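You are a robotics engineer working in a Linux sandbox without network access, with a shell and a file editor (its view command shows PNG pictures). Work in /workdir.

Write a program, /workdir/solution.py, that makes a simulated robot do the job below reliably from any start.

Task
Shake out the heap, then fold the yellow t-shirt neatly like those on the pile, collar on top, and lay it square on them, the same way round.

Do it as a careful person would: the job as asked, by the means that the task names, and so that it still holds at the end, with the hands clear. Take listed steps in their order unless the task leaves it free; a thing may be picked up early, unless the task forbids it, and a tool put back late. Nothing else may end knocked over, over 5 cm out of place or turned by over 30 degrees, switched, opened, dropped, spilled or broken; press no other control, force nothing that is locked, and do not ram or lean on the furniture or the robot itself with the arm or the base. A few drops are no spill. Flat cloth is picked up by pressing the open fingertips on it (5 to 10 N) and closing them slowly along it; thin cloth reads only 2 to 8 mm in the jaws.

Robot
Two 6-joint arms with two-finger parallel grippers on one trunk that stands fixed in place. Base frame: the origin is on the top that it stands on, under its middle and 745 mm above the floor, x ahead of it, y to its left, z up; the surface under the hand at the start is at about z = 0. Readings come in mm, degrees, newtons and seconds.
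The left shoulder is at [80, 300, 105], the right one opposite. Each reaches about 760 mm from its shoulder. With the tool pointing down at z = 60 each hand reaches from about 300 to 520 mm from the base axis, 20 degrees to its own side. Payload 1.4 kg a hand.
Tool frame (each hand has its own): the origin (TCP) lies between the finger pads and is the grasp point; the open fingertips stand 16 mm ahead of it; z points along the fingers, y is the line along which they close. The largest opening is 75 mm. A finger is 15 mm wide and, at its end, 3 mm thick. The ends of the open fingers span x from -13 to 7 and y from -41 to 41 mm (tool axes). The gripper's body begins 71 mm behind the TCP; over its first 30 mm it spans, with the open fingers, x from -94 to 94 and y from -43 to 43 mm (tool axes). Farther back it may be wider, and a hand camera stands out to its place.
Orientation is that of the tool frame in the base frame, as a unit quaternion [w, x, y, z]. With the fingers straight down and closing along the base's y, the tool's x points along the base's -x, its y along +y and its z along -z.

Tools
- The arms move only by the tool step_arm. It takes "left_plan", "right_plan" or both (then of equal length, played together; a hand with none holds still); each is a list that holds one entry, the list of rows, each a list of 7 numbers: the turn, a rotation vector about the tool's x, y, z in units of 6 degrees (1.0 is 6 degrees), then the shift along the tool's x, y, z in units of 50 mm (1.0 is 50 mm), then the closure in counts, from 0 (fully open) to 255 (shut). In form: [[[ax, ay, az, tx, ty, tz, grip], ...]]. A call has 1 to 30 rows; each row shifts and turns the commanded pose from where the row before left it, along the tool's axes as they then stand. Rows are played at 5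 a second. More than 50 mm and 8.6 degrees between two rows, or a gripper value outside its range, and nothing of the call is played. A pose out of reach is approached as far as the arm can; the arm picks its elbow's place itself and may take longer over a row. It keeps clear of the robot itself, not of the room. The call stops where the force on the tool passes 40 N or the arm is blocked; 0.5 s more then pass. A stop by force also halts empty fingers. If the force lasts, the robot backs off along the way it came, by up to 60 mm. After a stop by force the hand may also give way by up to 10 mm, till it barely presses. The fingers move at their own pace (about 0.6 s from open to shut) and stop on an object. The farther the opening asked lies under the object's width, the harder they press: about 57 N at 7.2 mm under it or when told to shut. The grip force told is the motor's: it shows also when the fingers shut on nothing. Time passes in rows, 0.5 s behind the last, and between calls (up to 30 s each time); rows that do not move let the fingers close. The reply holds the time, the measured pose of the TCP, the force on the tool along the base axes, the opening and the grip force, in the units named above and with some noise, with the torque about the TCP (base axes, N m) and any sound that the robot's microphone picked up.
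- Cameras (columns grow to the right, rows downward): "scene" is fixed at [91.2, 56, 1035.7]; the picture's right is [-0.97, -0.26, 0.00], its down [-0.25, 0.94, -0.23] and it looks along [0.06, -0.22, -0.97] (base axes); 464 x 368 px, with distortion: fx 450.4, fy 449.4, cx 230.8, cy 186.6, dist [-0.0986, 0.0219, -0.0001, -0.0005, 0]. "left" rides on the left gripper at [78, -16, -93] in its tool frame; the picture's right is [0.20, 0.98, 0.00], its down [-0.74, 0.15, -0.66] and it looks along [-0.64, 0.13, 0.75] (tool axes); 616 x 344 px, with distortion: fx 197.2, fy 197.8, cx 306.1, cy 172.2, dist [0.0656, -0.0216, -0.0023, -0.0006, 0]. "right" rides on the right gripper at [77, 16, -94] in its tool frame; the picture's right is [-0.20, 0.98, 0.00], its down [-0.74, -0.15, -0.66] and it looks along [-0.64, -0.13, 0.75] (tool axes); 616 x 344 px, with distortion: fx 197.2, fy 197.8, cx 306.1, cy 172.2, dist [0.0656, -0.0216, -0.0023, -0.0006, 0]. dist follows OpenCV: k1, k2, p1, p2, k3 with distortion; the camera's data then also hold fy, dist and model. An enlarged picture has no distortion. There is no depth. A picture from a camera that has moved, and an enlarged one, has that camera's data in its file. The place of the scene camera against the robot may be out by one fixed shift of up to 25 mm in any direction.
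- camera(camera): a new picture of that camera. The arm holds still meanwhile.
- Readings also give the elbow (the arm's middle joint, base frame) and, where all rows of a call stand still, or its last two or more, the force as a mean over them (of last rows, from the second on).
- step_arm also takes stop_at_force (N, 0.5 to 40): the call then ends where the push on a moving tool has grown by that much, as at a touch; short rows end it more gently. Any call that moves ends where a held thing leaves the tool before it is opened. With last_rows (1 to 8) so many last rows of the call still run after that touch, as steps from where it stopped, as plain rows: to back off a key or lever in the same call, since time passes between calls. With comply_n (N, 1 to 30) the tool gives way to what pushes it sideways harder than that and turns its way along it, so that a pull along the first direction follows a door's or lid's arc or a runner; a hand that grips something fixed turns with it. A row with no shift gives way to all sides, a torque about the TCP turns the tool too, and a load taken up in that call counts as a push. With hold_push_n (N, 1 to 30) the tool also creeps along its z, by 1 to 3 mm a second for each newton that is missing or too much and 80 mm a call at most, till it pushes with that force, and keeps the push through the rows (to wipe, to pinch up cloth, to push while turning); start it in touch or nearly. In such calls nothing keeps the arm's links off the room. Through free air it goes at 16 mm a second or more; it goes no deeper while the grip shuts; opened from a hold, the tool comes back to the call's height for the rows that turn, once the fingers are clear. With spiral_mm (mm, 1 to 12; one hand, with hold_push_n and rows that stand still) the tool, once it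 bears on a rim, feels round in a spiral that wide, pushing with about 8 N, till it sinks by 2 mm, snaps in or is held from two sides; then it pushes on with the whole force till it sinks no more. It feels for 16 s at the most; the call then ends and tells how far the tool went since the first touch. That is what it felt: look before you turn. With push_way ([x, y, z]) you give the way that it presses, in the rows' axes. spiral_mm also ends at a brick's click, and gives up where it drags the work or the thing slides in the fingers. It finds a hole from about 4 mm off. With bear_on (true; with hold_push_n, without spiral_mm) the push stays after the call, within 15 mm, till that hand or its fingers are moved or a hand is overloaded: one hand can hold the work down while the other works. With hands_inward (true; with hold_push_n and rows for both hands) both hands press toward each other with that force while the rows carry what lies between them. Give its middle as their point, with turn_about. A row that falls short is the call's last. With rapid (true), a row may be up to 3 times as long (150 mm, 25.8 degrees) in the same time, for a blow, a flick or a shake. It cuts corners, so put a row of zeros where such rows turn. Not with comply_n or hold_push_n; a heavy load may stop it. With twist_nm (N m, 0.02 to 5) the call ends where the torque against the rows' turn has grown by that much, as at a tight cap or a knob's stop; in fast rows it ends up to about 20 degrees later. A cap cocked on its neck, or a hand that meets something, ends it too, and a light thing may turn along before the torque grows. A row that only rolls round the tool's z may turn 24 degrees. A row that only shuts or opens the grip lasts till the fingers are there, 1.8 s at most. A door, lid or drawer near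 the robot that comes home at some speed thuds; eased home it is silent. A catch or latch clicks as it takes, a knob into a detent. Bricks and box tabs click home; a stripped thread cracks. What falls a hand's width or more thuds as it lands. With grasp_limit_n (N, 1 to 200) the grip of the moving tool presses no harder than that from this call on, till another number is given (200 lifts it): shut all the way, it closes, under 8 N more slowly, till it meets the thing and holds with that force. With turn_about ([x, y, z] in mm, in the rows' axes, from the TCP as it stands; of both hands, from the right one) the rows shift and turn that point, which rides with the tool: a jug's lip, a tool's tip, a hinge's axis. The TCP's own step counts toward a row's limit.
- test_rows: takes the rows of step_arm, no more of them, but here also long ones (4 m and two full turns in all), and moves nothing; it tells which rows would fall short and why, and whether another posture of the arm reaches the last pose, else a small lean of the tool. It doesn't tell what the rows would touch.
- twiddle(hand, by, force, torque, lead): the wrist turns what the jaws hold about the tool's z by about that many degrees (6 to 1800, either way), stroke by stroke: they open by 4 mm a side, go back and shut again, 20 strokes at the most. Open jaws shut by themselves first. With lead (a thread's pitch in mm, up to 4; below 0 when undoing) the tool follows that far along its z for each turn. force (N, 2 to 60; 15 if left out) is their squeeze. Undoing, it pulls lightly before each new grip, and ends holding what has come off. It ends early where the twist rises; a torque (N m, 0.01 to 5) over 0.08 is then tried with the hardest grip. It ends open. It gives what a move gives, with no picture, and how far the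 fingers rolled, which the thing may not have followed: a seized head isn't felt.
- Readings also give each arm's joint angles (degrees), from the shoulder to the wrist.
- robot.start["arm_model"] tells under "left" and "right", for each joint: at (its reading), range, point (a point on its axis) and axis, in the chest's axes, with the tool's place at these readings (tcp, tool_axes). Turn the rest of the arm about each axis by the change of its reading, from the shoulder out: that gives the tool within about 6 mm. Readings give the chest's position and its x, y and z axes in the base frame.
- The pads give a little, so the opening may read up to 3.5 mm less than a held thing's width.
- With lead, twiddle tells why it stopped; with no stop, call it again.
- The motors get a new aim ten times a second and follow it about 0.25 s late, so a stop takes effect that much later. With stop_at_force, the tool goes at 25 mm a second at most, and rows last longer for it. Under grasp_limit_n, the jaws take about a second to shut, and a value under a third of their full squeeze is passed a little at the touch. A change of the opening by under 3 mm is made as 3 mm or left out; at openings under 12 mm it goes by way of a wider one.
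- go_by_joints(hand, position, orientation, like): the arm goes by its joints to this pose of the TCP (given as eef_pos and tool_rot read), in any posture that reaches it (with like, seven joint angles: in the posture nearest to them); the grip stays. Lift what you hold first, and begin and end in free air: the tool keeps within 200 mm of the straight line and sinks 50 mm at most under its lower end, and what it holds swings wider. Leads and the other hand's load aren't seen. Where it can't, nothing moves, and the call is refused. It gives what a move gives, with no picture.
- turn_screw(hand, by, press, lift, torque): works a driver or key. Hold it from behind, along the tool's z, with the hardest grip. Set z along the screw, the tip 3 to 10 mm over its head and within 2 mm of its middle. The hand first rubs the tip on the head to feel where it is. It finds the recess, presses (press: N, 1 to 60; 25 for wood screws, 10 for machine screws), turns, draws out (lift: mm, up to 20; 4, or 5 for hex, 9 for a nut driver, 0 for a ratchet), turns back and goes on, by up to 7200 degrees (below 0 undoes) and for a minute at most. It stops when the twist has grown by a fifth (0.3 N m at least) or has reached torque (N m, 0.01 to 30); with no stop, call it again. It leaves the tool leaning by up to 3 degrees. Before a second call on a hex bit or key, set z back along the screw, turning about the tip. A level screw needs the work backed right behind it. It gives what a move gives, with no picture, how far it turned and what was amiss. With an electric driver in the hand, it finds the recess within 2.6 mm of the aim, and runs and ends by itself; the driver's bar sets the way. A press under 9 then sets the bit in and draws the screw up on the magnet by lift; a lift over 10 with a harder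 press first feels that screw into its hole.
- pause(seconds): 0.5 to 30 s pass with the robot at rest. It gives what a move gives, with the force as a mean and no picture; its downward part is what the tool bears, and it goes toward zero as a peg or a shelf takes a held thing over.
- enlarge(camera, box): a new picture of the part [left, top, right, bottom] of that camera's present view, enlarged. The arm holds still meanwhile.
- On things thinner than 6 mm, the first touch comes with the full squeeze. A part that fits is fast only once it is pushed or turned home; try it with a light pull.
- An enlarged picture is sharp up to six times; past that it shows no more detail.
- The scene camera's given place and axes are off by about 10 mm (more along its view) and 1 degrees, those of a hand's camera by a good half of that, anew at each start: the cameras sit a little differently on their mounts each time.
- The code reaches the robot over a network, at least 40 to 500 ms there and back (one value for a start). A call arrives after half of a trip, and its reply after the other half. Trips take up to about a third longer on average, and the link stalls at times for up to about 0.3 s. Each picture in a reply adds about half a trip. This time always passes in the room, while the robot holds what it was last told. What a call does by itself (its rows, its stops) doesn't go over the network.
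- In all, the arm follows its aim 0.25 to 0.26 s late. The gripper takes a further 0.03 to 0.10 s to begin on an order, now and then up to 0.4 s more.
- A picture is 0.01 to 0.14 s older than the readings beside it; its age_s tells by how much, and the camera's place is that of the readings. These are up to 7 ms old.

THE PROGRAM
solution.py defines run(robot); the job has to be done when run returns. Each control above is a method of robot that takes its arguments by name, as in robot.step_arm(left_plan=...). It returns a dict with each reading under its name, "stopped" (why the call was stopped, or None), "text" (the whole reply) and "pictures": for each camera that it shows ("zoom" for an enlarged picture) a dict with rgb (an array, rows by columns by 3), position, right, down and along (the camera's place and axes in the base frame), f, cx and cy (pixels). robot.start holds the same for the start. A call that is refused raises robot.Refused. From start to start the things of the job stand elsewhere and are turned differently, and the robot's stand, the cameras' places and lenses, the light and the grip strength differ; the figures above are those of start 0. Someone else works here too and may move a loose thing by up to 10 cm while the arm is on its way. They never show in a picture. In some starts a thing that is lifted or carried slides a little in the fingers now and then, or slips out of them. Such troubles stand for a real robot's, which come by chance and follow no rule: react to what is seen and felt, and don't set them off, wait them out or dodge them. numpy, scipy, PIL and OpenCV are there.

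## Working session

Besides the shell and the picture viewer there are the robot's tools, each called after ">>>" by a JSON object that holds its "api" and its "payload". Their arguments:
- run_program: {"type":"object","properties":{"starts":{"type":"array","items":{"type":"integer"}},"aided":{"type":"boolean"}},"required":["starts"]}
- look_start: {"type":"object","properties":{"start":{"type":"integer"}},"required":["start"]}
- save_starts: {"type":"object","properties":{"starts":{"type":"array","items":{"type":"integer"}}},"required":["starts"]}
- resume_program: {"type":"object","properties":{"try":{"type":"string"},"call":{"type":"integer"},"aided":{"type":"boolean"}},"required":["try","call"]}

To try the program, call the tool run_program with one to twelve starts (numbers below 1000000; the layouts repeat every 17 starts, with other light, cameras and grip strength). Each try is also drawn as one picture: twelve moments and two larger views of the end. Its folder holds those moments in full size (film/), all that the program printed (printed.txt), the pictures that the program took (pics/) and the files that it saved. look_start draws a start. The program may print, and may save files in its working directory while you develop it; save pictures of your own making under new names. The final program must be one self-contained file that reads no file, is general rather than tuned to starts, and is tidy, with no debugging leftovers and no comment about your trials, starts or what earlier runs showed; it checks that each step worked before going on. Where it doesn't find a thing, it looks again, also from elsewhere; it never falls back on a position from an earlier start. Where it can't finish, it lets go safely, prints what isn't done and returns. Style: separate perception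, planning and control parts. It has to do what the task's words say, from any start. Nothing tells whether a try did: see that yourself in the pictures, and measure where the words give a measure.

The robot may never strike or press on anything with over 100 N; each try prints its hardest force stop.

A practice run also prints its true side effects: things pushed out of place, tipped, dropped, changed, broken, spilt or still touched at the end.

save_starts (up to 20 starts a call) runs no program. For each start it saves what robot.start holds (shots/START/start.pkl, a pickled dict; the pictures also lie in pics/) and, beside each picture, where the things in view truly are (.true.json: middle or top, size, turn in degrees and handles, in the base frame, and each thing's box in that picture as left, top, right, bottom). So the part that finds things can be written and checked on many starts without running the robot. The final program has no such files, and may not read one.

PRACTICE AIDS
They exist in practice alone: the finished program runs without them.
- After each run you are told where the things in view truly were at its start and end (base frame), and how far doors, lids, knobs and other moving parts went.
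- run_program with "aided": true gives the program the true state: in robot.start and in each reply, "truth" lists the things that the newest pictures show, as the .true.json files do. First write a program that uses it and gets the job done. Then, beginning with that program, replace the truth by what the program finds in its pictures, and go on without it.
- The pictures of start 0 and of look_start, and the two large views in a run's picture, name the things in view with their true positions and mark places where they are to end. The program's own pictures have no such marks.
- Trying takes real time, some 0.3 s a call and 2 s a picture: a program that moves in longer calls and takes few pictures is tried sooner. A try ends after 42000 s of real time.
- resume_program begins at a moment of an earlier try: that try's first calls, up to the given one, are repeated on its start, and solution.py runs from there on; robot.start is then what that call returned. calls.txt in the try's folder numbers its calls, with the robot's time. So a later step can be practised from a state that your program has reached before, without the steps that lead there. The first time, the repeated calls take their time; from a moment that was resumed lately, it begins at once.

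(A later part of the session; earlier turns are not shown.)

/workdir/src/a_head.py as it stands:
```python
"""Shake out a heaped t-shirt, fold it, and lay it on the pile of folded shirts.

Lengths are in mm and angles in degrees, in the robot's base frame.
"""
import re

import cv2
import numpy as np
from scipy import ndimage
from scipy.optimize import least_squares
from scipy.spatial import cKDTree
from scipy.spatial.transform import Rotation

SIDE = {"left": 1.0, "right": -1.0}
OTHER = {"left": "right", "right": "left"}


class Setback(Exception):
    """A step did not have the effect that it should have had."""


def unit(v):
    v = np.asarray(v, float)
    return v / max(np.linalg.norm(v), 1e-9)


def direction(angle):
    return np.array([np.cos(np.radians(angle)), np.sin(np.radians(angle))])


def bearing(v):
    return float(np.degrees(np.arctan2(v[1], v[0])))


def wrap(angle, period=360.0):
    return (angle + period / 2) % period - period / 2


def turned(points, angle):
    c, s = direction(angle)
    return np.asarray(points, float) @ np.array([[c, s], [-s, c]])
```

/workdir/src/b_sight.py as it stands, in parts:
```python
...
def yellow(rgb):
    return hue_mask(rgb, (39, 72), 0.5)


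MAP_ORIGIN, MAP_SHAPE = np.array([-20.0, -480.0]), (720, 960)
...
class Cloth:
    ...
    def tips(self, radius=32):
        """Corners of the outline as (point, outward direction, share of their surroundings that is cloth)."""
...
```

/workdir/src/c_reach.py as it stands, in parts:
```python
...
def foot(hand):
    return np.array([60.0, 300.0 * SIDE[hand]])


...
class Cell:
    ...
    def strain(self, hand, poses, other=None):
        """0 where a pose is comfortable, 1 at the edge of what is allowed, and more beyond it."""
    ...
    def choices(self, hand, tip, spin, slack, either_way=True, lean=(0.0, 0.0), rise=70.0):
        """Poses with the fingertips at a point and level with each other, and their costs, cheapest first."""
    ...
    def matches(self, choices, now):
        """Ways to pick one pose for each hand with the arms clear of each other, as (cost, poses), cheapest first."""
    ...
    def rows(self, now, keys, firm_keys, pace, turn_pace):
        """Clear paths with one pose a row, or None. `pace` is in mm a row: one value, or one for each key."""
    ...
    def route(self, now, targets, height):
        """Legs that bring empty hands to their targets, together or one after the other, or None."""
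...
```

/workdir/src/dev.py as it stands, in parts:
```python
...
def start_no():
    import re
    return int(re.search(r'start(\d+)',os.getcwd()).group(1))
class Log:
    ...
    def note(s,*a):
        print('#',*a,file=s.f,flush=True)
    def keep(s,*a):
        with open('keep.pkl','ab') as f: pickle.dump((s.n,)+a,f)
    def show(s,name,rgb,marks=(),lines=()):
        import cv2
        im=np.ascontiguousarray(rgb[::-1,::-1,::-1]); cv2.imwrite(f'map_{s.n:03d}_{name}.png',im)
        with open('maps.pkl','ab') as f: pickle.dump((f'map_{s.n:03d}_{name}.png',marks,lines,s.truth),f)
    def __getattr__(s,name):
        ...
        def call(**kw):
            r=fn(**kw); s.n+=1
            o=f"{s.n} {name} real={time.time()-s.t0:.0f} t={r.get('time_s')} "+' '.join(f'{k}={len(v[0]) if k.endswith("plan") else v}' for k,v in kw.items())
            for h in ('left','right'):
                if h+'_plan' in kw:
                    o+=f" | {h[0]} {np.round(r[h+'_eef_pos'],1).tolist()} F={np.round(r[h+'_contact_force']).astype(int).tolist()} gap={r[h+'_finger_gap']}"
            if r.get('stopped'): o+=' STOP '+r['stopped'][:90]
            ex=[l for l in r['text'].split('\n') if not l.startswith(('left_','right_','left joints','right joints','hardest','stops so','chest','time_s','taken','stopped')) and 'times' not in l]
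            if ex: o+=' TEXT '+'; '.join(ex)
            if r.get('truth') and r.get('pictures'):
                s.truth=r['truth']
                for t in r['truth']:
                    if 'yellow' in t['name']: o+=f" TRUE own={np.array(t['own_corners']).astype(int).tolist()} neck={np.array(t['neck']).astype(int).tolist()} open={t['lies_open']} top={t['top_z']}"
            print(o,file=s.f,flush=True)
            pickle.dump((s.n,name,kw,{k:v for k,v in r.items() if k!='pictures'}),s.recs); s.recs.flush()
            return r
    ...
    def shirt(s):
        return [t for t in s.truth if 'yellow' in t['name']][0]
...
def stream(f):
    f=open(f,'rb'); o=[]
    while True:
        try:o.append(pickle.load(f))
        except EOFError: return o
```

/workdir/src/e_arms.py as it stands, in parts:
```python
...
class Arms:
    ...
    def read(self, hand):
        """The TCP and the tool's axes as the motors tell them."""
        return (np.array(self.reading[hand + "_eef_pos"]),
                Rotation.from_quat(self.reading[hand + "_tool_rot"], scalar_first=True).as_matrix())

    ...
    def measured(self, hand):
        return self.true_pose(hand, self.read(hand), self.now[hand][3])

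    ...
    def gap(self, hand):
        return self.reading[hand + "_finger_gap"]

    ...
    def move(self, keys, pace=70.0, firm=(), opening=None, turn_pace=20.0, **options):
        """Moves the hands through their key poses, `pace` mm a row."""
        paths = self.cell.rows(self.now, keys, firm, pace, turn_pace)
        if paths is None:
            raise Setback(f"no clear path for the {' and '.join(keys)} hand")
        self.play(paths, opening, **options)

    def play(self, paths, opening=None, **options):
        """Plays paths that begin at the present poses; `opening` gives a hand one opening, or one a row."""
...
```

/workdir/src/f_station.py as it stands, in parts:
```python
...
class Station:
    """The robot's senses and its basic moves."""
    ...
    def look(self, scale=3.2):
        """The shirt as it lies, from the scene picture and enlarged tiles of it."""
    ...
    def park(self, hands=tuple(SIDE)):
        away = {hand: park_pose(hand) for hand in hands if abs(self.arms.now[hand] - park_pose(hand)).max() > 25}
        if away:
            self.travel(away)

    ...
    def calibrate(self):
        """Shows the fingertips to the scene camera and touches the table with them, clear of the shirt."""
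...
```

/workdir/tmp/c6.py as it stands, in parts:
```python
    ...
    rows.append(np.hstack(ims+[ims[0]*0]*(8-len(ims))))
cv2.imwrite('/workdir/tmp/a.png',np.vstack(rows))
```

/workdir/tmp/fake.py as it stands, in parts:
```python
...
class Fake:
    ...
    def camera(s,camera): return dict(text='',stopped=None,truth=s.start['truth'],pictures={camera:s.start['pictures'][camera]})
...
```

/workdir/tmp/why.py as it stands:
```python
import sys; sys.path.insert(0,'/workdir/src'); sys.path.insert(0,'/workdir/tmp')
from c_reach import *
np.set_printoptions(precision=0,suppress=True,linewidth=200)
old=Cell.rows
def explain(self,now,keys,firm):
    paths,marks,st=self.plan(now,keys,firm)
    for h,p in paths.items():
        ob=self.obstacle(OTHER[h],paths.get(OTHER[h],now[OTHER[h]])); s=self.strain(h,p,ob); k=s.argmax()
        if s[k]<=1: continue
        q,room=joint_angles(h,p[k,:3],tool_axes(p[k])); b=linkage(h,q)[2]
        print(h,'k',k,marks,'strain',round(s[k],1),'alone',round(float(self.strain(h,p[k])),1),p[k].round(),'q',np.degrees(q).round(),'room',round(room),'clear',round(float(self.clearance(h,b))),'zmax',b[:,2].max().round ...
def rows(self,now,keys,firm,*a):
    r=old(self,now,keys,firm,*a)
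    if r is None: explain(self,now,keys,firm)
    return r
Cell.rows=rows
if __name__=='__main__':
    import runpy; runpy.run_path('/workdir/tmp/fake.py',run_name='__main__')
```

```bash
cd /workdir; sed -i 's/for way in range(-120, 121, 20)/for way in range(-160, 161, 20)/' src/f_station.py
cat >> src/f_station.py <<'E'

    def pinch(self, poses, opening, onward, press=2.5):
        """Presses the open fingertips on the cloth, closes them along it, and follows the paths `onward`."""
        arms = self.arms
        arms.play({hand: np.array([arms.now[hand], (arms.now[hand] + 2 * p) / 3, p + 6 * UP, p]) for hand, p in poses.items()},
                  opening)
        paths, gaps = {}, {}
        for hand, p in poses.items():
            pressed = p + (arms.measured(hand)[2] - press - p[2]) * UP
            paths[hand] = np.vstack([p, pressed + np.linspace(-0.5, 0.7, 5)[:, None] * UP, onward[hand][1:]])
            gaps[hand] = np.r_[opening[hand] * np.array([0.72, 0.45, 0.18]), np.zeros(len(onward[hand]) + 1)]
        arms.play(paths, gaps)

    def let_go(self, hands, opening=40.0):
        arms = self.arms
        rise = self.cell.rows(arms.now, {hand: [arms.now[hand] + 45 * UP] for hand in hands}, (), 25.0, 20.0)
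        rise = rise or {hand: arms.now[hand] + np.array([[0], [12], [25]]) * UP for hand in hands}
        arms.play({hand: np.vstack([path[0] + np.array([[0], [0.5], [1.0], [2.0]]) * UP, path[1:]])
                   for hand, path in rise.items()}, {hand: opening for hand in hands})
E
cat > src/x_ops.py <<'E'
from f_station import *
from dev import *
def held(h,x,y,z,spin,lean=None):
    hd=bearing(np.array([x,y])-foot(h)); r=np.linalg.norm(np.array([x,y])-foot(h))
    lean=max(np.interp(z,[0,150,330,460],[12,45,85,100]),np.interp(r,[440,640],[0,48])) if lean is None else lean
    return np.array([x,y,z,hd+np.clip(spin-hd,-100,100),*(lean*direction(hd))])
def tip_choices(S,h,tip,mode,z=-1.5):
    p,a,share=tip
    if mode=='across': return S.cell.choices(h,np.array([*(p-15*a),z]),bearing(a),40)
    return S.cell.choices(h,np.array([*(p-11*a),z]),bearing(a)+90,40)
def hover(S,P,rise=65):
    for r in (rise,40):
        up=S.cell.rows({**S.arms.now,**P},{h:[p+r*UP] for h,p in P.items()},(),80.,20.)
        if up: return {h:up[h][-1] for h in P}
def pair(S,robot,tips,mode,most=470,pace=70):
    A=S.arms; C=S.cell; g=C.open_side; opts=[]
    for tl,tr in (tips,tips[::-1]):
        rot=wrap(90-bearing(tl[0]-tr[0]))
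        if abs(rot)>125: continue
        for cost,P in C.matches({'left':tip_choices(S,'left',tl,mode),'right':tip_choices(S,'right',tr,mode)},A.now):
            sp={h:np.clip(P[h][3]+rot,-35*SIDE[h]-85,-35*SIDE[h]+85) for h in P}
            opts.append((cost+sum(((sp[h]-P[h][3]-rot)/60)**2 for h in P)+(rot/100)**2,P,sp))
    opts.sort(key=lambda o:o[0])
    def at(x,z,w,y0=None):
        y0=g*max(w/2-125,0) if y0 is None else y0
        return {h:held(h,x,y0+SIDE[h]*w/2,z,sp[h]) for h in SIDE}
    def cat(*ks): return {h:[k[h] for k in ks] for h in ks[0]}
    for cost,P,sp in opts[:24:3]:
        w=max(np.linalg.norm(P['left'][:2]-P['right'][:2])-15,170); H=hover(S,P)
        if not H: continue
        legs=C.route(A.now,H,130)
        lift=legs and (C.rows(P,cat(H,at(470,260,w),at(535,455,w)),(),85.,22.) or C.rows(P,cat(H,at(400,130,w),at(510,300,w),at(535,455,w)),(),85.,22.))
        if lift: break
    else: raise Setback('no pair grasp')
    robot.note('pair',P,sp,w); op={h:42. for h in P}
    for l in legs: A.play(l,op)
    S.pinch(P,op,lift)
    if min(A.gap(h) for h in P)>0.6:
        A.move(cat(at(535,455,most)),pace=10,stop_at_force=7)
        w=np.linalg.norm(A.measured('left')[:2]-A.measured('right')[:2])-12; robot.note('span',w)
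    for h in P: robot.camera(camera=h)
    ends=sorted(((x+abs(y-20)*.3,x,y*g) for x in range(150,330,15) for y in range(-40,121,20)))
    def fits(k): return max(C.strain(h,k[h]) for h in k)<.8
    ends=[(x,y) for _,x,y in ends[:70] if fits(at(x,22,w,y)) and fits(at(x+30,55,w,y))][:9:4]+[(300,0)]
    for x,y in ends:
        lay=C.rows(A.now,cat(at(545,370,w),at(535,460,w),at(545,370,w),at(545,460,w),at(590,430,w),at(530,320,w),at(x+190,165,w,y),at(x+50,55,w,y),at(x,22,w,y)),(),[120]*5+[pace]*4,24.)
        if lay: break
    robot.note('lay',x,y)
    A.play(lay); S.let_go(P); S.park()
def single(S,robot,tip,mode):
    A=S.arms; C=S.cell; g=C.open_side; h='left' if g>0 else 'right'
    for cost,P in C.matches({h:tip_choices(S,h,tip,mode)},A.now)[:12:2]:
        H=hover(S,P); legs=H and C.route(A.now,H,130); roll=P[h][3]-bearing(P[h][:2]-foot(h))
        def at(x,y,z): return held(h,x,g*y,z,bearing(np.array([x,g*y])-foot(h))+roll*.6)
        ks=[H and H[h],at(400,30,520),at(400,20,420),at(400,0,520),at(400,-20,420),at(400,-50,510),at(400,-150,450),at(390,-90,330),at(350,100,150),at(320,240,50),at(310,290,22)]
        lift=legs and C.rows({**A.now,**P},{h:ks},(),[85,100,120,120,120,120,100,80,80,80,60],24.)
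        if lift: break
    else: raise Setback('no single grasp')
    robot.note('single',P); op={h:42.}
    for l in legs: A.play(l,op)
    S.pinch(P,op,lift); S.let_go(P); S.park()
E
cat > solution.py <<'E'
import sys; sys.path.insert(0,'/workdir/src')
from x_ops import *
@guarded
def run(robot):
    s=start_no(); S=Station(robot); S.cell.open_side=1 if s%17 in (3,4,6,7,9,10,14,16) else -1
    first,mode={10:('C','across'),4:('C','along'),3:('C','along'),6:('C','across'),1:('C','along'),15:('C','across'),7:('N','across'),9:('N','along'),14:('N','across'),16:('A','across'),0:('A','along'),8:('C','along')}[s]
    S.calibrate(); robot.keep('state',S.cell.offsets,S.correction); last=None
    for k in range(4):
        c=S.look(); tips=c.tips(); t=robot.shirt(); robot.show(f'op{k}',c.rgb,[q[0] for q in tips],[c.outline]); robot.note('area',c.area,t['lies_open'])
        if k==3: break
        own=np.array(t['own_corners'])[:,:2]
        def near(p,d=36):
            o=[q for q in tips if np.linalg.norm(q[0]-p)<d]; return o[0] if o else None
        T=[near(p,48 if k==0 else 36) for p in own]; N=near(np.array(t['neck'][:2]),75)
        acts={'H':[T[0],T[1]],'C':[T[2],T[3]],'N':[N],'A':[T[3]],'B':[T[2]],'D':[T[0],T[2]],'E':[T[1],T[3]],'h':[T[0]],'i':[T[1]],'x':tips[:1],'y':tips[1:2]}
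        for a in (first+'NABxy' if k==0 else 'CHNhiABxy' if last=='H' else 'HCNhiABxy'):
            q=acts[a]
            if any(e is None for e in q) or (len(q)==2 and np.linalg.norm(q[0][0]-q[1][0])<60): continue
            try:
                robot.note('try',a,q); n=robot.n
                pair(S,robot,q,mode,500 if a=='C' else 400) if len(q)==2 else single(S,robot,q[0],mode)
                last=a; break
            except Setback as e:
                robot.note('setback',a,e)
                if robot.n>n: S.let_go(list(SIDE)); S.park(); break
E
python tmp/fake.py 10 4 3 6 1 15 7 9 14 16 0 8 | cut -c1-250; cut -c1-150 tmp/f_start10/log.txt | tail -22
```

```text
10 sim 95.2 cpu 6.0 []
4 sim 96.2 cpu 4.9 []
3 sim 104.4 cpu 4.5 []
6 sim 95.0 cpu 4.9 []
1 sim 166.8 cpu 44.0 ['# setback H no pair grasp', '# setback H no pair grasp']
15 sim 114.6 cpu 5.4 []
7 sim 103.2 cpu 7.6 []
9 sim 128.6 cpu 5.7 []
14 sim 94.2 cpu 4.9 []
16 sim 102.0 cpu 4.4 []
0 sim 107.2 cpu 30.4 ['# setback H no pair grasp', '# setback H no pair grasp']
8 sim 78.2 cpu 8.5 ['# calib setback left 430 110', 'File "/workdir/solution.py", line 21, in run', "AttributeError: 'NoneType' object has no attribute 'values'"]
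48 step_arm real=5 t=71.2 left_plan=7 rapid=True | l [302.3, -53.4, 80.5] F=[0, 0, 0] gap=42.1 TEXT 
49 step_arm real=5 t=72.4 left_plan=3 | l [302.4, -53.4, 15.5] F=[0, 0, 1] gap=42.1 TEXT 
50 step_arm real=5 t=77.8 left_plan=24 rapid=True | l [335.5, 140.7, 116.4] F=[0, 0, 0] gap=4 TEXT 
51 step_arm real=5 t=79.0 left_plan=3 rapid=True | l [308.7, 284.7, 22.0] F=[0, 0, 0] gap=4 TEXT 
52 step_arm real=5 t=80.6 left_plan=5 | l [308.7, 284.7, 67.0] F=[0, 0, 0] gap=40.0 TEXT 
53 step_arm real=5 t=82.2 left_plan=5 rapid=True | l [449.5, 300.5, 119.5] F=[0, 0, 0] gap=40.0 TEXT 
54 camera real=5 t=None camera=scene TEXT  TRUE own=[[170, 49, 2], [199, -38, 2], [230, -65, 1], [188, 114, 1]] neck=[333, 12, 2] open=0.2 top=73.0
55 enlarge real=5 t=None camera=scene box=[115, 168, 260, 283] TEXT  TRUE own=[[170, 49, 2], [199, -38, 2], [230, -65, 1], [188, 114, 1]] neck=[333, 1
56 enlarge real=5 t=None camera=scene box=[115, 224, 260, 339] TEXT  TRUE own=[[170, 49, 2], [199, -38, 2], [230, -65, 1], [188, 114, 1]] neck=[333, 1
# area 26577.0 0.2
# try N [(array([324., -60.]), array([ 0.7, -0.7]), np.float64(0.27895532769400044))]
# single {'left': array([311.6, -48. ,  15.1, -44.1,   5.7,  -5.6])}
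57 step_arm real=5 t=84.2 left_plan=7 rapid=True | l [302.3, -53.4, 80.5] F=[0, 0, 0] gap=42.1 TEXT 
58 step_arm real=5 t=85.4 left_plan=3 | l [302.4, -53.4, 15.5] F=[0, 0, 1] gap=42.1 TEXT 
59 step_arm real=5 t=90.8 left_plan=24 rapid=True | l [335.5, 140.7, 116.4] F=[0, 0, 0] gap=4 TEXT 
60 step_arm real=5 t=92.0 left_plan=3 rapid=True | l [308.7, 284.7, 22.0] F=[0, 0, 0] gap=4 TEXT 
61 step_arm real=5 t=93.6 left_plan=5 | l [308.7, 284.7, 67.0] F=[0, 0, 0] gap=40.0 TEXT 
62 step_arm real=5 t=95.2 left_plan=5 rapid=True | l [449.5, 300.5, 119.5] F=[0, 0, 0] gap=40.0 TEXT 
63 camera real=5 t=None camera=scene TEXT  TRUE own=[[170, 49, 2], [199, -38, 2], [230, -65, 1], [188, 114, 1]] neck=[333, 12, 2] open=0.2 top=73.0
64 enlarge real=6 t=None camera=scene box=[115, 168, 260, 283] TEXT  TRUE own=[[170, 49, 2], [199, -38, 2], [230, -65, 1], [188, 114, 1]] neck=[333, 1
65 enlarge real=6 t=None camera=scene box=[115, 224, 260, 339] TEXT  TRUE own=[[170, 49, 2], [199, -38, 2], [230, -65, 1], [188, 114, 1]] neck=[333, 1
# area 26577.0 0.2
```

```bash
cd /workdir; for s in 10 4 3 6 1 15 7 9 14 16 0 8; do echo $s $(grep '^# try\|^# lay' tmp/f_start$s/log.txt | cut -c3-14 | sed 's/\[.*//'); done; python tmp/why.py 8 2>&1 | cut -c1-250
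cat > tmp/maps.py <<'E'
# maps.py RUNGLOB [namepattern] [cols] [scale] [x0 x1 y0 y1]
import sys,glob,fnmatch; sys.path.insert(0,'/workdir/src')
from b_sight import *
from dev import stream
a=sys.argv; pats=(a[2] if len(a)>2 else '*').split(','); cols=int(a[3]) if len(a)>3 else 4; sc=float(a[4]) if len(a)>4 else .5
x0,x1,y0,y1=map(int,a[5:9]) if len(a)>5 else (60,640,-380,380)
ds=[]
for g in a[1].split(','): ds+=sorted(glob.glob('/workdir/tmp/'+g if g[0] in 'fs' else f'/workdir/runs/{g}' + ('' if 'start' in g else '_*')),key=lambda r:int(r.split('start')[-1].split('_')[0]))
def px(p): return (int((y1-p[1])*sc),int((x1-p[0])*sc))
ims=[]
for d in ds:
    try: M=stream(d+'/maps.pkl')
    except FileNotFoundError: continue
    if pats==['last']: M=M[-1:]
    for f,marks,lines,truth in M:
        if pats!=['last'] and not any(fnmatch.fnmatch(f,f'*{p}*') for p in pats): continue
        im=cv2.imread(d+'/'+f); X=int(MAP_ORIGIN[0]+MAP_SHAPE[0]); Y=int(MAP_ORIGIN[1]+MAP_SHAPE[1])
        im=cv2.resize(im[X-x1:X-x0,Y-y1:Y-y0],None,fx=sc,fy=sc,interpolation=cv2.INTER_AREA if sc<1 else cv2.INTER_CUBIC)
        for l in lines[1:]: cv2.polylines(im,[np.array([px(p) for p in l])],True,(255,0,255),1)
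        for p in marks: cv2.circle(im,px(p),2,(0,0,255),-1)
        tx=d.split('start')[-1]+' '+f[4:-4]
        for t in truth or []:
            if 'yellow' in t['name']:
                tx+=f" {t['lies_open']}"
                for p,n in zip(t['own_corners']+[t['neck']],'hiBAN'): u=px(p); cv2.putText(im,n,(u[0]-4,u[1]+4),0,.4,(200,0,0),1)
        cv2.putText(im,tx,(3,14),0,.5,(0,0,255),1); ims.append(im)
while len(ims)%cols: ims.append(ims[0]*0)
cv2.imwrite('/workdir/tmp/a.png',np.vstack([np.hstack(ims[i:i+cols]) for i in range(0,len(ims),cols)]))
E
python tmp/maps.py f_start10,f_start4,f_start3,f_start6,f_start1,f_start15,f_start0,f_start8 op0 4 1 50 450 -230 230
```

```text
10 try N try N try N
4 try N try N try N
3 try C lay 195 -40 try N try N
6 try N try N try N
1 try C lay 210 -80 try H try C lay 210 -80 try H try C lay 210 -80
15 try C lay 195 0 try H lay 180 -20 try C lay 195 0
7 try A try C lay 225 60 try C lay 225 60
9 try N try C lay 210 120 try C lay 210 120
14 try N try N try N
16 try N try N try N
0 try A try H try N try H try N
8 try C lay 300 0
left k 15 [ 0  8 15] strain 4.8 alone 4.8 [423. 101. 162. -27.  28.  37.] q [-44.  53.  30. 104.  46. -20.] room 0 clear 33 zmax 356.0 from [468. 180.  17. -16.   6.  -2.] to [423. 101. 162. -27.  28.  37.]
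left k 13 [ 0  5 13] strain 4.8 alone 4.8 [423. 101. 162. -27.  28.  37.] q [-44.  53.  30. 104.  46. -20.] room 0 clear 33 zmax 356.0 from [468. 180.  17. -16.   6.  -2.] to [423. 101. 162. -27.  28.  37.]
left k 16 [ 0  8 13 16] strain 4.8 alone 4.8 [423. 101. 162. -27.  28.  37.] q [-44.  53.  30. 104.  46. -20.] room 0 clear 33 zmax 356.0 from [468. 180.  17. -16.   6.  -2.] to [423. 101. 162. -27.  28.  37.]
left k 14 [ 0  5 10 14] strain 4.8 alone 4.8 [423. 101. 162. -27.  28.  37.] q [-44.  53.  30. 104.  46. -20.] room 0 clear 33 zmax 356.0 from [468. 180.  17. -16.   6.  -2.] to [423. 101. 162. -27.  28.  37.]
left k 2 [ 0 11 17 23 29 33 41 54 66 70] strain 1.4 alone 1.4 [537. 125. 440. -58.  89.  50.] q [-39.  29.  67. -38.  66. 117.] room 25 clear -1 zmax 461.0 from [535. 125. 455. -58.  75.  54.] to [210. 164.  22. -58.  12. -11.]
left k 2 [ 0 11 17 23 29 33 41 55 67 71] strain 1.4 alone 1.4 [537. 125. 440. -58.  89.  50.] q [-39.  29.  67. -38.  66. 117.] room 25 clear -1 zmax 461.0 from [535. 125. 455. -58.  75.  54.] to [240. 224.  22. -58.  16.  -7.]
left k 2 [ 0 11 17 23 29 33 41 54 66 70] strain 1.4 alone 1.4 [537. 125. 440. -58.  89.  50.] q [-39.  29.  67. -38.  66. 117.] room 25 clear -1 zmax 461.0 from [535. 125. 455. -58.  75.  54.] to [225. 144.  22. -58.  12. -12.]
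left k 2 [ 0 11 17 23 29 33 41 54 66 70] strain 1.4 alone 1.4 [537. 125. 440. -58.  89.  50.] q [-39.  29.  67. -38.  66. 117.] room 25 clear -1 zmax 461.0 from [535. 125. 455. -58.  75.  54.] to [300. 244.  22. -58.  16.  -4.]
8 sim 78.2 cpu 9.2 ['# calib setback left 430 110', 'File "/workdir/solution.py", line 21, in run', "AttributeError: 'NoneType' object has no attribute 'values'"]
```

View /workdir/tmp/a.png

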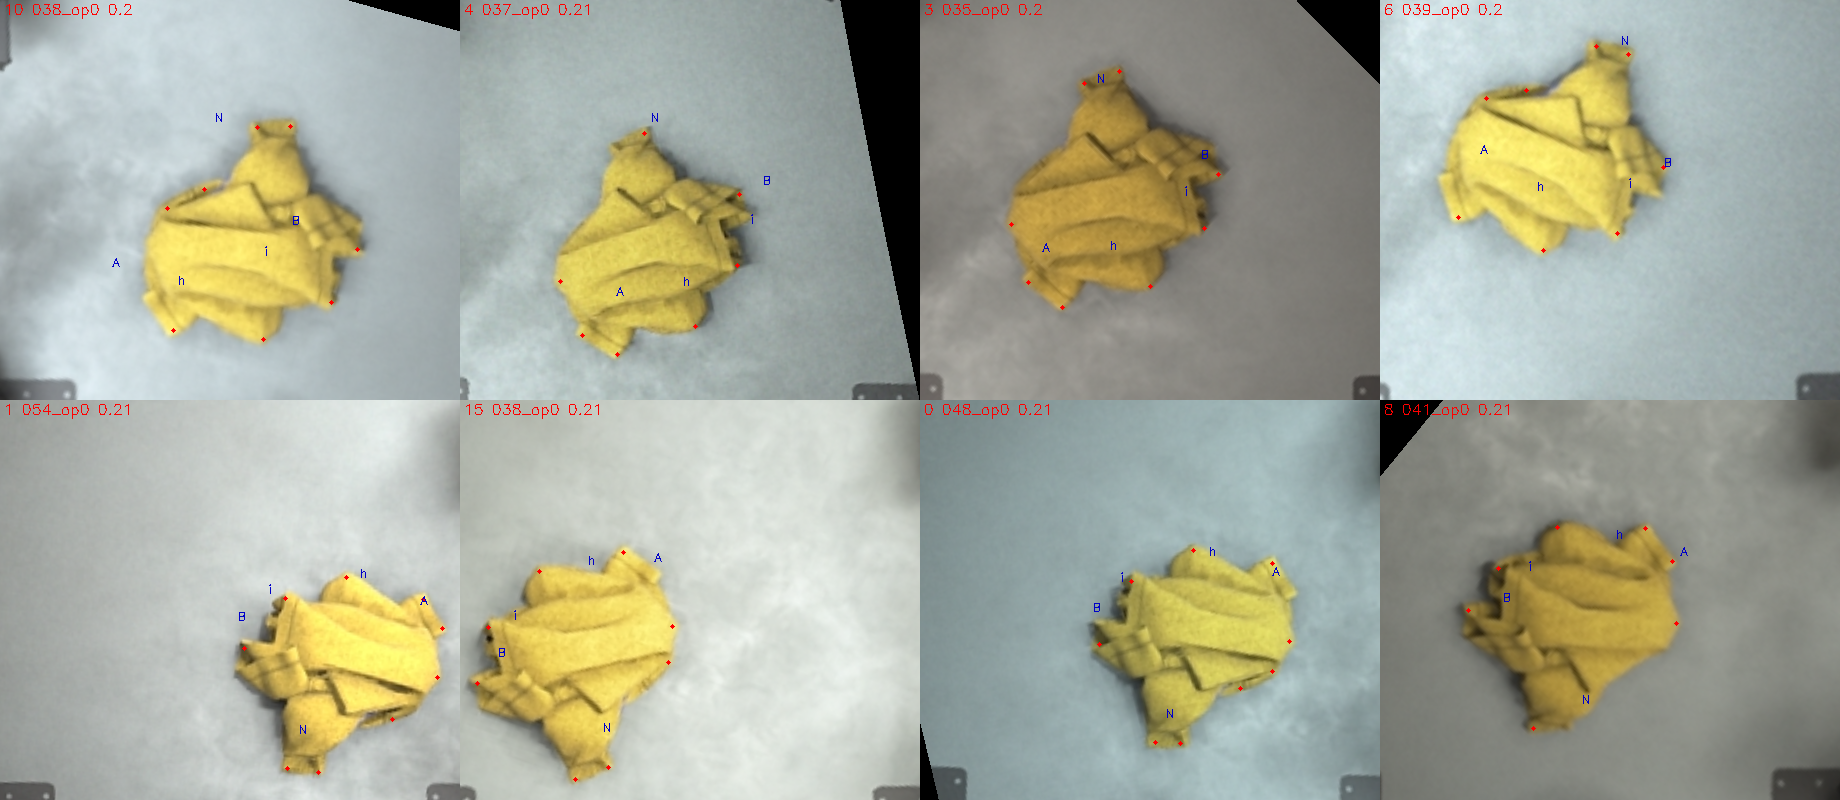

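```bash
cd /workdir; python - <<'E'
s=open('/workdir/src/x_ops.py').read()
s=s.replace("w/2-125","w/2-95").replace("at(535,","at(550,").replace("at(545,","at(560,").replace("np.clip(spin-hd,-100,100)","np.clip(spin-hd,*np.array([-1,1])*np.interp(z,[100,350],[100,80]))")
s=s.replace("""        if lay: break
    robot.note('lay',x,y)""","""        lay=lay or C.rows(A.now,cat(at(590,430,w),at(560,320,w),at(x+190,165,w,y),at(x+50,55,w,y),at(x,22,w,y)),(),pace,24.)
        if lay: break
    else: raise Setback('no lay')
    robot.note('lay',x,y)""")
s=s.replace("        A.move(cat(at(550,455,most)),pace=10,stop_at_force=7)","        A.move(cat(at(550,455,most,g*(most/2-135))),pace=10,stop_at_force=7)")
s=s.replace("at(470,260,w),at(550,455,w))","at(470,260,w),at(550,455,w,g*max(most/2-135,w/2-110)))").replace("at(510,300,w),at(550,455,w))","at(510,300,w),at(550,455,w,g*max(most/2-135,w/2-110)))")
open('/workdir/src/x_ops.py','w').write(s)
s=open('/workdir/solution.py').read()
s=s.replace("        acts=","""        if k==0:
            c0=np.array(t['centre'][:2]); a0=bearing(np.array(t['neck'][:2])-c0)+11.3
            T[3],T[2],N=[min(c.tips(45),key=lambda q:np.linalg.norm(q[0]-c0-turned(np.array(p)-[233,32],a0))) for p in ([165,103],[250,-75],[350,-5])]
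        acts=""")
open('/workdir/solution.py','w').write(s)
E
sed -i 's/(39, 72), 0.5)/(39, 72), 0.42)/' src/b_sight.py
python tmp/why.py 10 4 3 6 1 15 7 9 14 16 0 8 2>tmp/err.txt | cut -c1-250;  for s in 10 4 3 6 1 15 7 9 14 16 0 8; do echo $s $(grep '^# try\|^# lay' tmp/f_start$s/log.txt | cut -c3-14 | sed 's/\[.*//'); done
```

```text
10 sim 105.0 cpu 6.8 []
4 sim 104.2 cpu 5.8 []
3 sim 102.0 cpu 4.4 []
6 sim 93.2 cpu 6.3 ['# setback C no clear path for the left and right hand']
1 sim 117.2 cpu 7.1 ['# setback H no clear path for the left and right hand', '# setback H no clear path for the left and right hand']
15 sim 109.0 cpu 5.6 []
7 sim 97.2 cpu 7.0 []
9 sim 100.4 cpu 4.7 []
14 sim 94.2 cpu 4.3 []
16 sim 102.2 cpu 4.6 []
0 sim 107.0 cpu 6.6 ['# setback H no clear path for the left and right hand', '# setback H no clear path for the left and right hand']
8 sim 116.8 cpu 6.8 ['# calib setback left 430 110']
10 try C lay 195 120 try N try N
4 try C lay 225 20 try N try N
3 try C lay 210 -20 try N try N
6 try C try N try N
1 try C lay 195 -120 try H try H
15 try C lay 225 -40 try H lay 180 -20 try C lay 195 0
7 try N try C lay 225 60 try C lay 225 60
9 try N try N try N
14 try N try N try N
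16 try A try N try N
0 try A try H try H
8 try C lay 195 -120 try C lay 255 -20 try C lay 255 -20
```

```bash
cd /workdir; grep '455' tmp/err.txt | cut -c1-220 | head -8
```

```text
right k 10 [ 0 10] strain 1.1 alone 1.1 [ 550. -135.  455.   76.   74.  -48.] q [  38.   41.   28.   26.  -71. -105.] room -1 clear 8 zmax 509.0 from [550.  25. 455.  76. 109.   1.] to [ 550. -135.  455.   76.   94.   32
left k 7 [0 8] strain 1.9 alone 1.9 [550. 121. 455. -92.  78.  39.] q [-39.  34.  40.  23.  65. 112.] room 4 clear -9 zmax 507.0 from [550.  20. 455. -92. 110.   5.] to [550. 135. 455. -92.  94. -32.]
left k 7 [0 8] strain 1.9 alone 1.9 [550. 121. 455. -92.  78.  39.] q [-39.  34.  40.  23.  65. 112.] room 4 clear -9 zmax 507.0 from [550.  20. 455. -92. 110.   5.] to [550. 135. 455. -92.  94. -32.]
left k 8 [0 8] strain 1.3 alone 1.3 [550. 135. 455. -82.  76.  38.] q [-38.  38.  28.  35.  63.  99.] room -1 clear -3 zmax 519.0 from [550.  20. 455. -82. 110.  11.] to [550. 135. 455. -82.  94. -32.]
left k 8 [0 8] strain 1.3 alone 1.3 [550. 135. 455. -82.  76.  38.] q [-38.  38.  28.  35.  63.  99.] room -1 clear -3 zmax 519.0 from [550.  20. 455. -82. 110.  11.] to [550. 135. 455. -82.  94. -32.]
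```

```bash
cd /workdir; sed -i 's/\[100,80\]/[100,55]/; s/most\/2-135/most\/2-115/g' src/x_ops.py
python tmp/why.py 10 4 3 6 1 15 7 9 14 16 0 8 2>tmp/err.txt | cut -c1-250
```

```text
10 sim 104.8 cpu 7.0 []
4 sim 104.2 cpu 5.8 []
3 sim 102.0 cpu 4.2 []
6 sim 93.4 cpu 5.9 ['# setback C no clear path for the left and right hand']
1 sim 117.4 cpu 7.4 ['# setback H no clear path for the left and right hand', '# setback H no clear path for the left and right hand']
15 sim 109.4 cpu 5.8 []
7 sim 96.8 cpu 7.2 []
9 sim 100.4 cpu 5.0 []
14 sim 94.2 cpu 4.5 []
16 sim 102.2 cpu 4.9 []
0 sim 101.4 cpu 7.1 ['# setback H no clear path for the left and right hand', '# setback H no clear path for the left and right hand']
8 sim 117.2 cpu 6.7 ['# calib setback left 430 110']
```

```bash
cd /workdir; python - <<'E'
s=open('/workdir/src/x_ops.py').read()
s=s.replace("def held(h,x,y,z,spin,lean=None):","def held(h,x,y,z,spin,lean=None,tight=False):").replace("    return np.array([x,y,z,hd+np.clip","    if tight: hd=np.interp(z,[200,400],[hd,SIDE[h]*np.interp(y*SIDE[h],[-50,115],[-15,20])])\n    return np.array([x,y,z,hd+np.clip")
s=s.replace("z,sp[h]) for h in SIDE}","z,sp[h],tight=SIDE[h]!=g) for h in SIDE}").replace("[100,55]","[100,70]")
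open('/workdir/src/x_ops.py','w').write(s)
E
python tmp/why.py 10 4 3 6 1 15 7 9 14 16 0 8 2>tmp/err.txt | cut -c1-250
```

```text
10 sim 102.2 cpu 6.5 []
4 sim 104.0 cpu 5.6 []
3 sim 101.6 cpu 4.6 []
6 sim 100.6 cpu 5.8 []
1 sim 139.0 cpu 7.5 []
15 sim 109.0 cpu 5.1 []
7 sim 96.4 cpu 6.8 []
9 sim 100.4 cpu 4.6 []
14 sim 94.2 cpu 4.3 []
16 sim 102.2 cpu 4.4 []
0 sim 117.2 cpu 6.3 []
8 sim 116.8 cpu 6.4 ['# calib setback left 430 110']
```

>>> {"api": "run_program", "payload": {"starts": [10,4,3,6,1,15,7,9,14,16,0,8], "aided": true}}

```text
start 10: the program ran to its end; ended at 131 s after 80 calls; force stops 0; side effects: none; picture: runs/011_start10/film.png
truly, at the start (base frame, mm): yellow t-shirt middle [233.0, 32.0, 28.0], its own corners (two of the hem, then the upper outer ends) [[170.0, 49.0, 2.0], [199.0, -38.0, 2.0], [230.0, -65.0, 1.0], [188.0, 114.0, 1.0]], the middle of its top edge [333.0, 12.0, 2.0], 20% lying open; folded pink t-shirt middle [96.0, 604.0, 39.0], turned -92.0 degrees; folded green t-shirt middle [106.0, 605.0, 18.0], turned -94.0 degrees; shirt board middle [101.0, 608.0, 4.0], turned -93.0 degrees
truly, at the end (base frame, mm): yellow t-shirt middle [310.0, 47.0, 6.0], its own corners (two of the hem, then the upper outer ends) [[526.0, 185.0, 2.0], [498.0, -125.0, 2.0], [223.0, -150.0, 18.0], [239.0, 303.0, 17.0]], the middle of its top edge [290.0, 53.0, 6.0], 73% lying open

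start 4: the program ran to its end; ended at 116 s after 70 calls; force stops 0; side effects: none; picture: runs/011_start4/film.png
truly, at the start (base frame, mm): yellow t-shirt middle [233.0, 14.0, 28.0], its own corners (two of the hem, then the upper outer ends) [[169.0, 4.0, 2.0], [231.0, -64.0, 2.0], [270.0, -76.0, 1.0], [159.0, 70.0, 1.0]], the middle of its top edge [333.0, 36.0, 2.0], 21% lying open; folded pink t-shirt middle [76.0, 579.0, 39.0], turned -92.0 degrees; folded green t-shirt middle [86.0, 580.0, 18.0], turned -95.0 degrees; shirt board middle [81.0, 583.0, 4.0], turned -93.0 degrees
truly, at the end (base frame, mm): yellow t-shirt middle [332.0, -58.0, 9.0], its own corners (two of the hem, then the upper outer ends) [[169.0, 124.0, 6.0], [155.0, -126.0, 17.0], [405.0, -139.0, 31.0], [491.0, 98.0, 15.0]], the middle of its top edge [477.0, -118.0, 32.0], 67% lying open

start 3: the program ran to its end; ended at 116 s after 69 calls; force stops 0; side effects: none; picture: runs/011_start3/film.png
truly, at the start (base frame, mm): yellow t-shirt middle [270.0, 39.0, 28.0], its own corners (two of the hem, then the upper outer ends) [[205.0, 37.0, 2.0], [259.0, -38.0, 2.0], [296.0, -54.0, 1.0], [203.0, 104.0, 1.0]], the middle of its top edge [372.0, 50.0, 2.0], 20% lying open; folded pink t-shirt middle [94.0, 536.0, 39.0], turned -92.0 degrees; folded green t-shirt middle [104.0, 537.0, 18.0], turned -95.0 degrees; shirt board middle [100.0, 540.0, 4.0], turned -93.0 degrees
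truly, at the end (base frame, mm): yellow t-shirt middle [294.0, 22.0, 6.0], its own corners (two of the hem, then the upper outer ends) [[464.0, 210.0, 2.0], [482.0, -77.0, 2.0], [211.0, -225.0, 7.0], [227.0, 237.0, 6.0]], the middle of its top edge [321.0, 4.0, 7.0], 69% lying open; folded pink t-shirt middle [94.0, 536.0, 39.0], turned -92.0 degrees; folded green t-shirt middle [104.0, 537.0, 18.0], turned -95.0 degrees; shirt board middle [100.0, 540.0, 4.0], turned -93.0 degrees

start 6: the program ran to its end; ended at 78 s after 54 calls; force stops 0; side effects: none; picture: runs/011_start6/film.png
truly, at the start (base frame, mm): yellow t-shirt middle [320.0, 35.0, 28.0], its own corners (two of the hem, then the upper outer ends) [[264.0, 70.0, 2.0], [267.0, -22.0, 2.0], [288.0, -57.0, 1.0], [301.0, 126.0, 1.0]], the middle of its top edge [410.0, -14.0, 2.0], 20% lying open; folded pink t-shirt middle [183.0, 564.0, 39.0], turned -59.0 degrees; folded green t-shirt middle [188.0, 569.0, 18.0], turned -61.0 degrees; shirt board middle [185.0, 571.0, 4.0], turned -60.0 degrees
truly, at the end (base frame, mm): yellow t-shirt middle [320.0, 35.0, 28.0], its own corners (two of the hem, then the upper outer ends) [[264.0, 70.0, 2.0], [267.0, -22.0, 2.0], [288.0, -57.0, 1.0], [301.0, 126.0, 1.0]], the middle of its top edge [410.0, -14.0, 2.0], 20% lying open; folded pink t-shirt middle [183.0, 564.0, 39.0], turned -59.0 degrees; folded green t-shirt middle [188.0, 569.0, 18.0], turned -61.0 degrees; shirt board middle [185.0, 571.0, 4.0], turned -60.0 degrees

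start 1: the program ran to its end; ended at 131 s after 78 calls; force stops 0; side effects: none; picture: runs/011_start1/film.png
truly, at the start (base frame, mm): yellow t-shirt middle [217.0, -106.0, 28.0], its own corners (two of the hem, then the upper outer ends) [[277.0, -133.0, 2.0], [261.0, -42.0, 2.0], [234.0, -11.0, 1.0], [250.0, -194.0, 1.0]], the middle of its top edge [121.0, -72.0, 2.0], 21% lying open; folded pink t-shirt middle [385.0, -597.0, 39.0], turned 109.0 degrees; folded green t-shirt middle [376.0, -607.0, 18.0], turned 106.0 degrees; shirt board middle [382.0, -603.0, 4.0], turned 108.0 degrees
truly, at the end (base frame, mm): yellow t-shirt middle [222.0, -41.0, 16.0], its own corners (two of the hem, then the upper outer ends) [[331.0, -110.0, 2.0], [315.0, 42.0, 24.0], [173.0, 163.0, 14.0], [173.0, -190.0, 3.0]], the middle of its top edge [313.0, 2.0, 4.0], 35% lying open; folded pink t-shirt middle [385.0, -597.0, 39.0], turned 109.0 degrees; folded green t-shirt middle [376.0, -607.0, 18.0], turned 106.0 degrees; shirt board middle [382.0, -603.0, 4.0], turned 108.0 degrees

start 15: the program ran to its end; ended at 126 s after 71 calls; force stops 0; side effects: none; picture: runs/011_start15/film.png
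truly, at the start (base frame, mm): yellow t-shirt middle [225.0, 96.0, 28.0], its own corners (two of the hem, then the upper outer ends) [[290.0, 99.0, 2.0], [235.0, 173.0, 2.0], [198.0, 189.0, 1.0], [293.0, 32.0, 1.0]], the middle of its top edge [123.0, 84.0, 2.0], 21% lying open; folded pink t-shirt middle [394.0, -455.0, 39.0], turned 105.0 degrees; folded green t-shirt middle [384.0, -467.0, 18.0], turned 102.0 degrees; shirt board middle [390.0, -460.0, 4.0], turned 104.0 degrees
truly, at the end (base frame, mm): yellow t-shirt middle [357.0, 12.0, 8.0], its own corners (two of the hem, then the upper outer ends) [[164.0, -155.0, 19.0], [182.0, 135.0, 17.0], [461.0, 145.0, 25.0], [509.0, -148.0, 11.0]], the middle of its top edge [451.0, 37.0, 2.0], 71% lying open; folded pink t-shirt middle [394.0, -455.0, 39.0], turned 105.0 degrees; folded green t-shirt middle [384.0, -467.0, 18.0], turned 102.0 degrees; shirt board middle [390.0, -460.0, 4.0], turned 104.0 degrees

start 7: the program ran to its end; ended at 103 s after 69 calls; force stops 0; side effects: none; picture: runs/011_start7/film.png
truly, at the start (base frame, mm): yellow t-shirt middle [325.0, 90.0, 28.0], its own corners (two of the hem, then the upper outer ends) [[260.0, 91.0, 2.0], [309.0, 14.0, 2.0], [346.0, -5.0, 1.0], [262.0, 158.0, 1.0]], the middle of its top edge [427.0, 94.0, 2.0], 21% lying open; folded pink t-shirt middle [172.0, 663.0, 39.0], turned -69.0 degrees; folded green t-shirt middle [181.0, 672.0, 18.0], turned -72.0 degrees; shirt board middle [175.0, 670.0, 4.0], turned -70.0 degrees
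truly, at the end (base frame, mm): yellow t-shirt middle [266.0, -35.0, 18.0], its own corners (two of the hem, then the upper outer ends) [[451.0, 59.0, 8.0], [325.0, -89.0, 2.0], [175.0, 46.0, 21.0], [176.0, -25.0, 1.0]], the middle of its top edge [359.0, 22.0, 26.0], 30% lying open

start 9: the program ran to its end; ended at 129 s after 71 calls; force stops 0; side effects: none; picture: runs/011_start9/film.png
truly, at the start (base frame, mm): yellow t-shirt middle [258.0, 33.0, 28.0], its own corners (two of the hem, then the upper outer ends) [[205.0, 72.0, 2.0], [202.0, -20.0, 2.0], [222.0, -56.0, 1.0], [245.0, 126.0, 1.0]], the middle of its top edge [345.0, -20.0, 2.0], 21% lying open
truly, at the end (base frame, mm): yellow t-shirt middle [373.0, 104.0, 13.0], its own corners (two of the hem, then the upper outer ends) [[419.0, -81.0, 7.0], [443.0, -46.0, 2.0], [350.0, 174.0, 1.0], [396.0, 27.0, 13.0]], the middle of its top edge [351.0, 278.0, 20.0], 39% lying open

start 14: the program ran to its end; ended at 143 s after 69 calls; force stops 1, the hardest at 54 N; side effects: none; picture: runs/011_start14/film.png
truly, at the start (base frame, mm): yellow t-shirt middle [235.0, 43.0, 28.0], its own corners (two of the hem, then the upper outer ends) [[171.0, 58.0, 2.0], [203.0, -28.0, 2.0], [235.0, -54.0, 1.0], [187.0, 123.0, 1.0]], the middle of its top edge [336.0, 26.0, 2.0], 20% lying open; folded pink t-shirt middle [68.0, 576.0, 39.0], turned -90.0 degrees; folded green t-shirt middle [78.0, 579.0, 18.0], turned -93.0 degrees
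truly, at the end (base frame, mm): yellow t-shirt middle [351.0, 76.0, 20.0], its own corners (two of the hem, then the upper outer ends) [[293.0, 290.0, 25.0], [338.0, 43.0, 57.0], [374.0, 141.0, 1.0], [358.0, 16.0, 21.0]], the middle of its top edge [378.0, -35.0, 2.0], 29% lying open

start 16: the program ran to its end; ended at 120 s after 76 calls; force stops 0; side effects: none; picture: runs/011_start16/film.png
truly, at the start (base frame, mm): yellow t-shirt middle [342.0, 52.0, 28.0], its own corners (two of the hem, then the upper outer ends) [[277.0, 62.0, 2.0], [316.0, -21.0, 2.0], [350.0, -44.0, 1.0], [288.0, 128.0, 1.0]], the middle of its top edge [443.0, 44.0, 2.0], 20% lying open; folded green t-shirt middle [159.0, 575.0, 18.0], turned -98.0 degrees; shirt board middle [154.0, 582.0, 4.0], turned -97.0 degrees
truly, at the end (base frame, mm): yellow t-shirt middle [258.0, 95.0, 11.0], its own corners (two of the hem, then the upper outer ends) [[388.0, 65.0, 2.0], [178.0, 122.0, 2.0], [156.0, -35.0, 9.0], [487.0, 182.0, 4.0]], the middle of its top edge [327.0, -14.0, 2.0], 47% lying open

start 0: the program ran to its end; ended at 162 s after 80 calls; force stops 0; side effects: none; picture: runs/011_start0/film.png
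truly, at the start (base frame, mm): yellow t-shirt middle [237.0, -42.0, 28.0], its own corners (two of the hem, then the upper outer ends) [[299.0, -62.0, 2.0], [273.0, 26.0, 2.0], [243.0, 54.0, 1.0], [279.0, -126.0, 1.0]], the middle of its top edge [137.0, -19.0, 2.0], 21% lying open; folded pink t-shirt middle [345.0, -627.0, 39.0], turned 105.0 degrees; folded green t-shirt middle [335.0, -640.0, 18.0], turned 102.0 degrees; shirt board middle [341.0, -633.0, 4.0], turned 103.0 degrees
truly, at the end (base frame, mm): yellow t-shirt middle [327.0, -29.0, 9.0], its own corners (two of the hem, then the upper outer ends) [[357.0, 45.0, 8.0], [234.0, 159.0, 15.0], [508.0, 110.0, 8.0], [235.0, -167.0, 1.0]], the middle of its top edge [450.0, -140.0, 2.0], 60% lying open; folded pink t-shirt middle [345.0, -627.0, 39.0], turned 105.0 degrees; folded green t-shirt middle [335.0, -640.0, 18.0], turned 102.0 degrees; shirt board middle [341.0, -633.0, 4.0], turned 103.0 degrees

start 8: the program ran to its end; ended at 150 s after 83 calls; force stops 0; side effects: none; picture: runs/011_start8/film.png
truly, at the start (base frame, mm): yellow t-shirt middle [252.0, 7.0, 28.0], its own corners (two of the hem, then the upper outer ends) [[316.0, -9.0, 2.0], [284.0, 78.0, 2.0], [253.0, 104.0, 1.0], [299.0, -74.0, 1.0]], the middle of its top edge [151.0, 25.0, 2.0], 21% lying open; folded pink t-shirt middle [380.0, -575.0, 39.0], turned 116.0 degrees; folded green t-shirt middle [373.0, -581.0, 18.0], turned 113.0 degrees; shirt board middle [377.0, -582.0, 4.0], turned 114.0 degrees
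truly, at the end (base frame, mm): yellow t-shirt middle [292.0, 13.0, 6.0], its own corners (two of the hem, then the upper outer ends) [[489.0, -150.0, 2.0], [485.0, 169.0, 5.0], [204.0, 256.0, 1.0], [201.0, -212.0, 8.0]], the middle of its top edge [301.0, 16.0, 2.0], 71% lying open; folded pink t-shirt middle [380.0, -575.0, 39.0], turned 116.0 degrees; folded green t-shirt middle [373.0, -581.0, 18.0], turned 113.0 degrees; shirt board middle [377.0, -582.0, 4.0], turned 114.0 degrees
```

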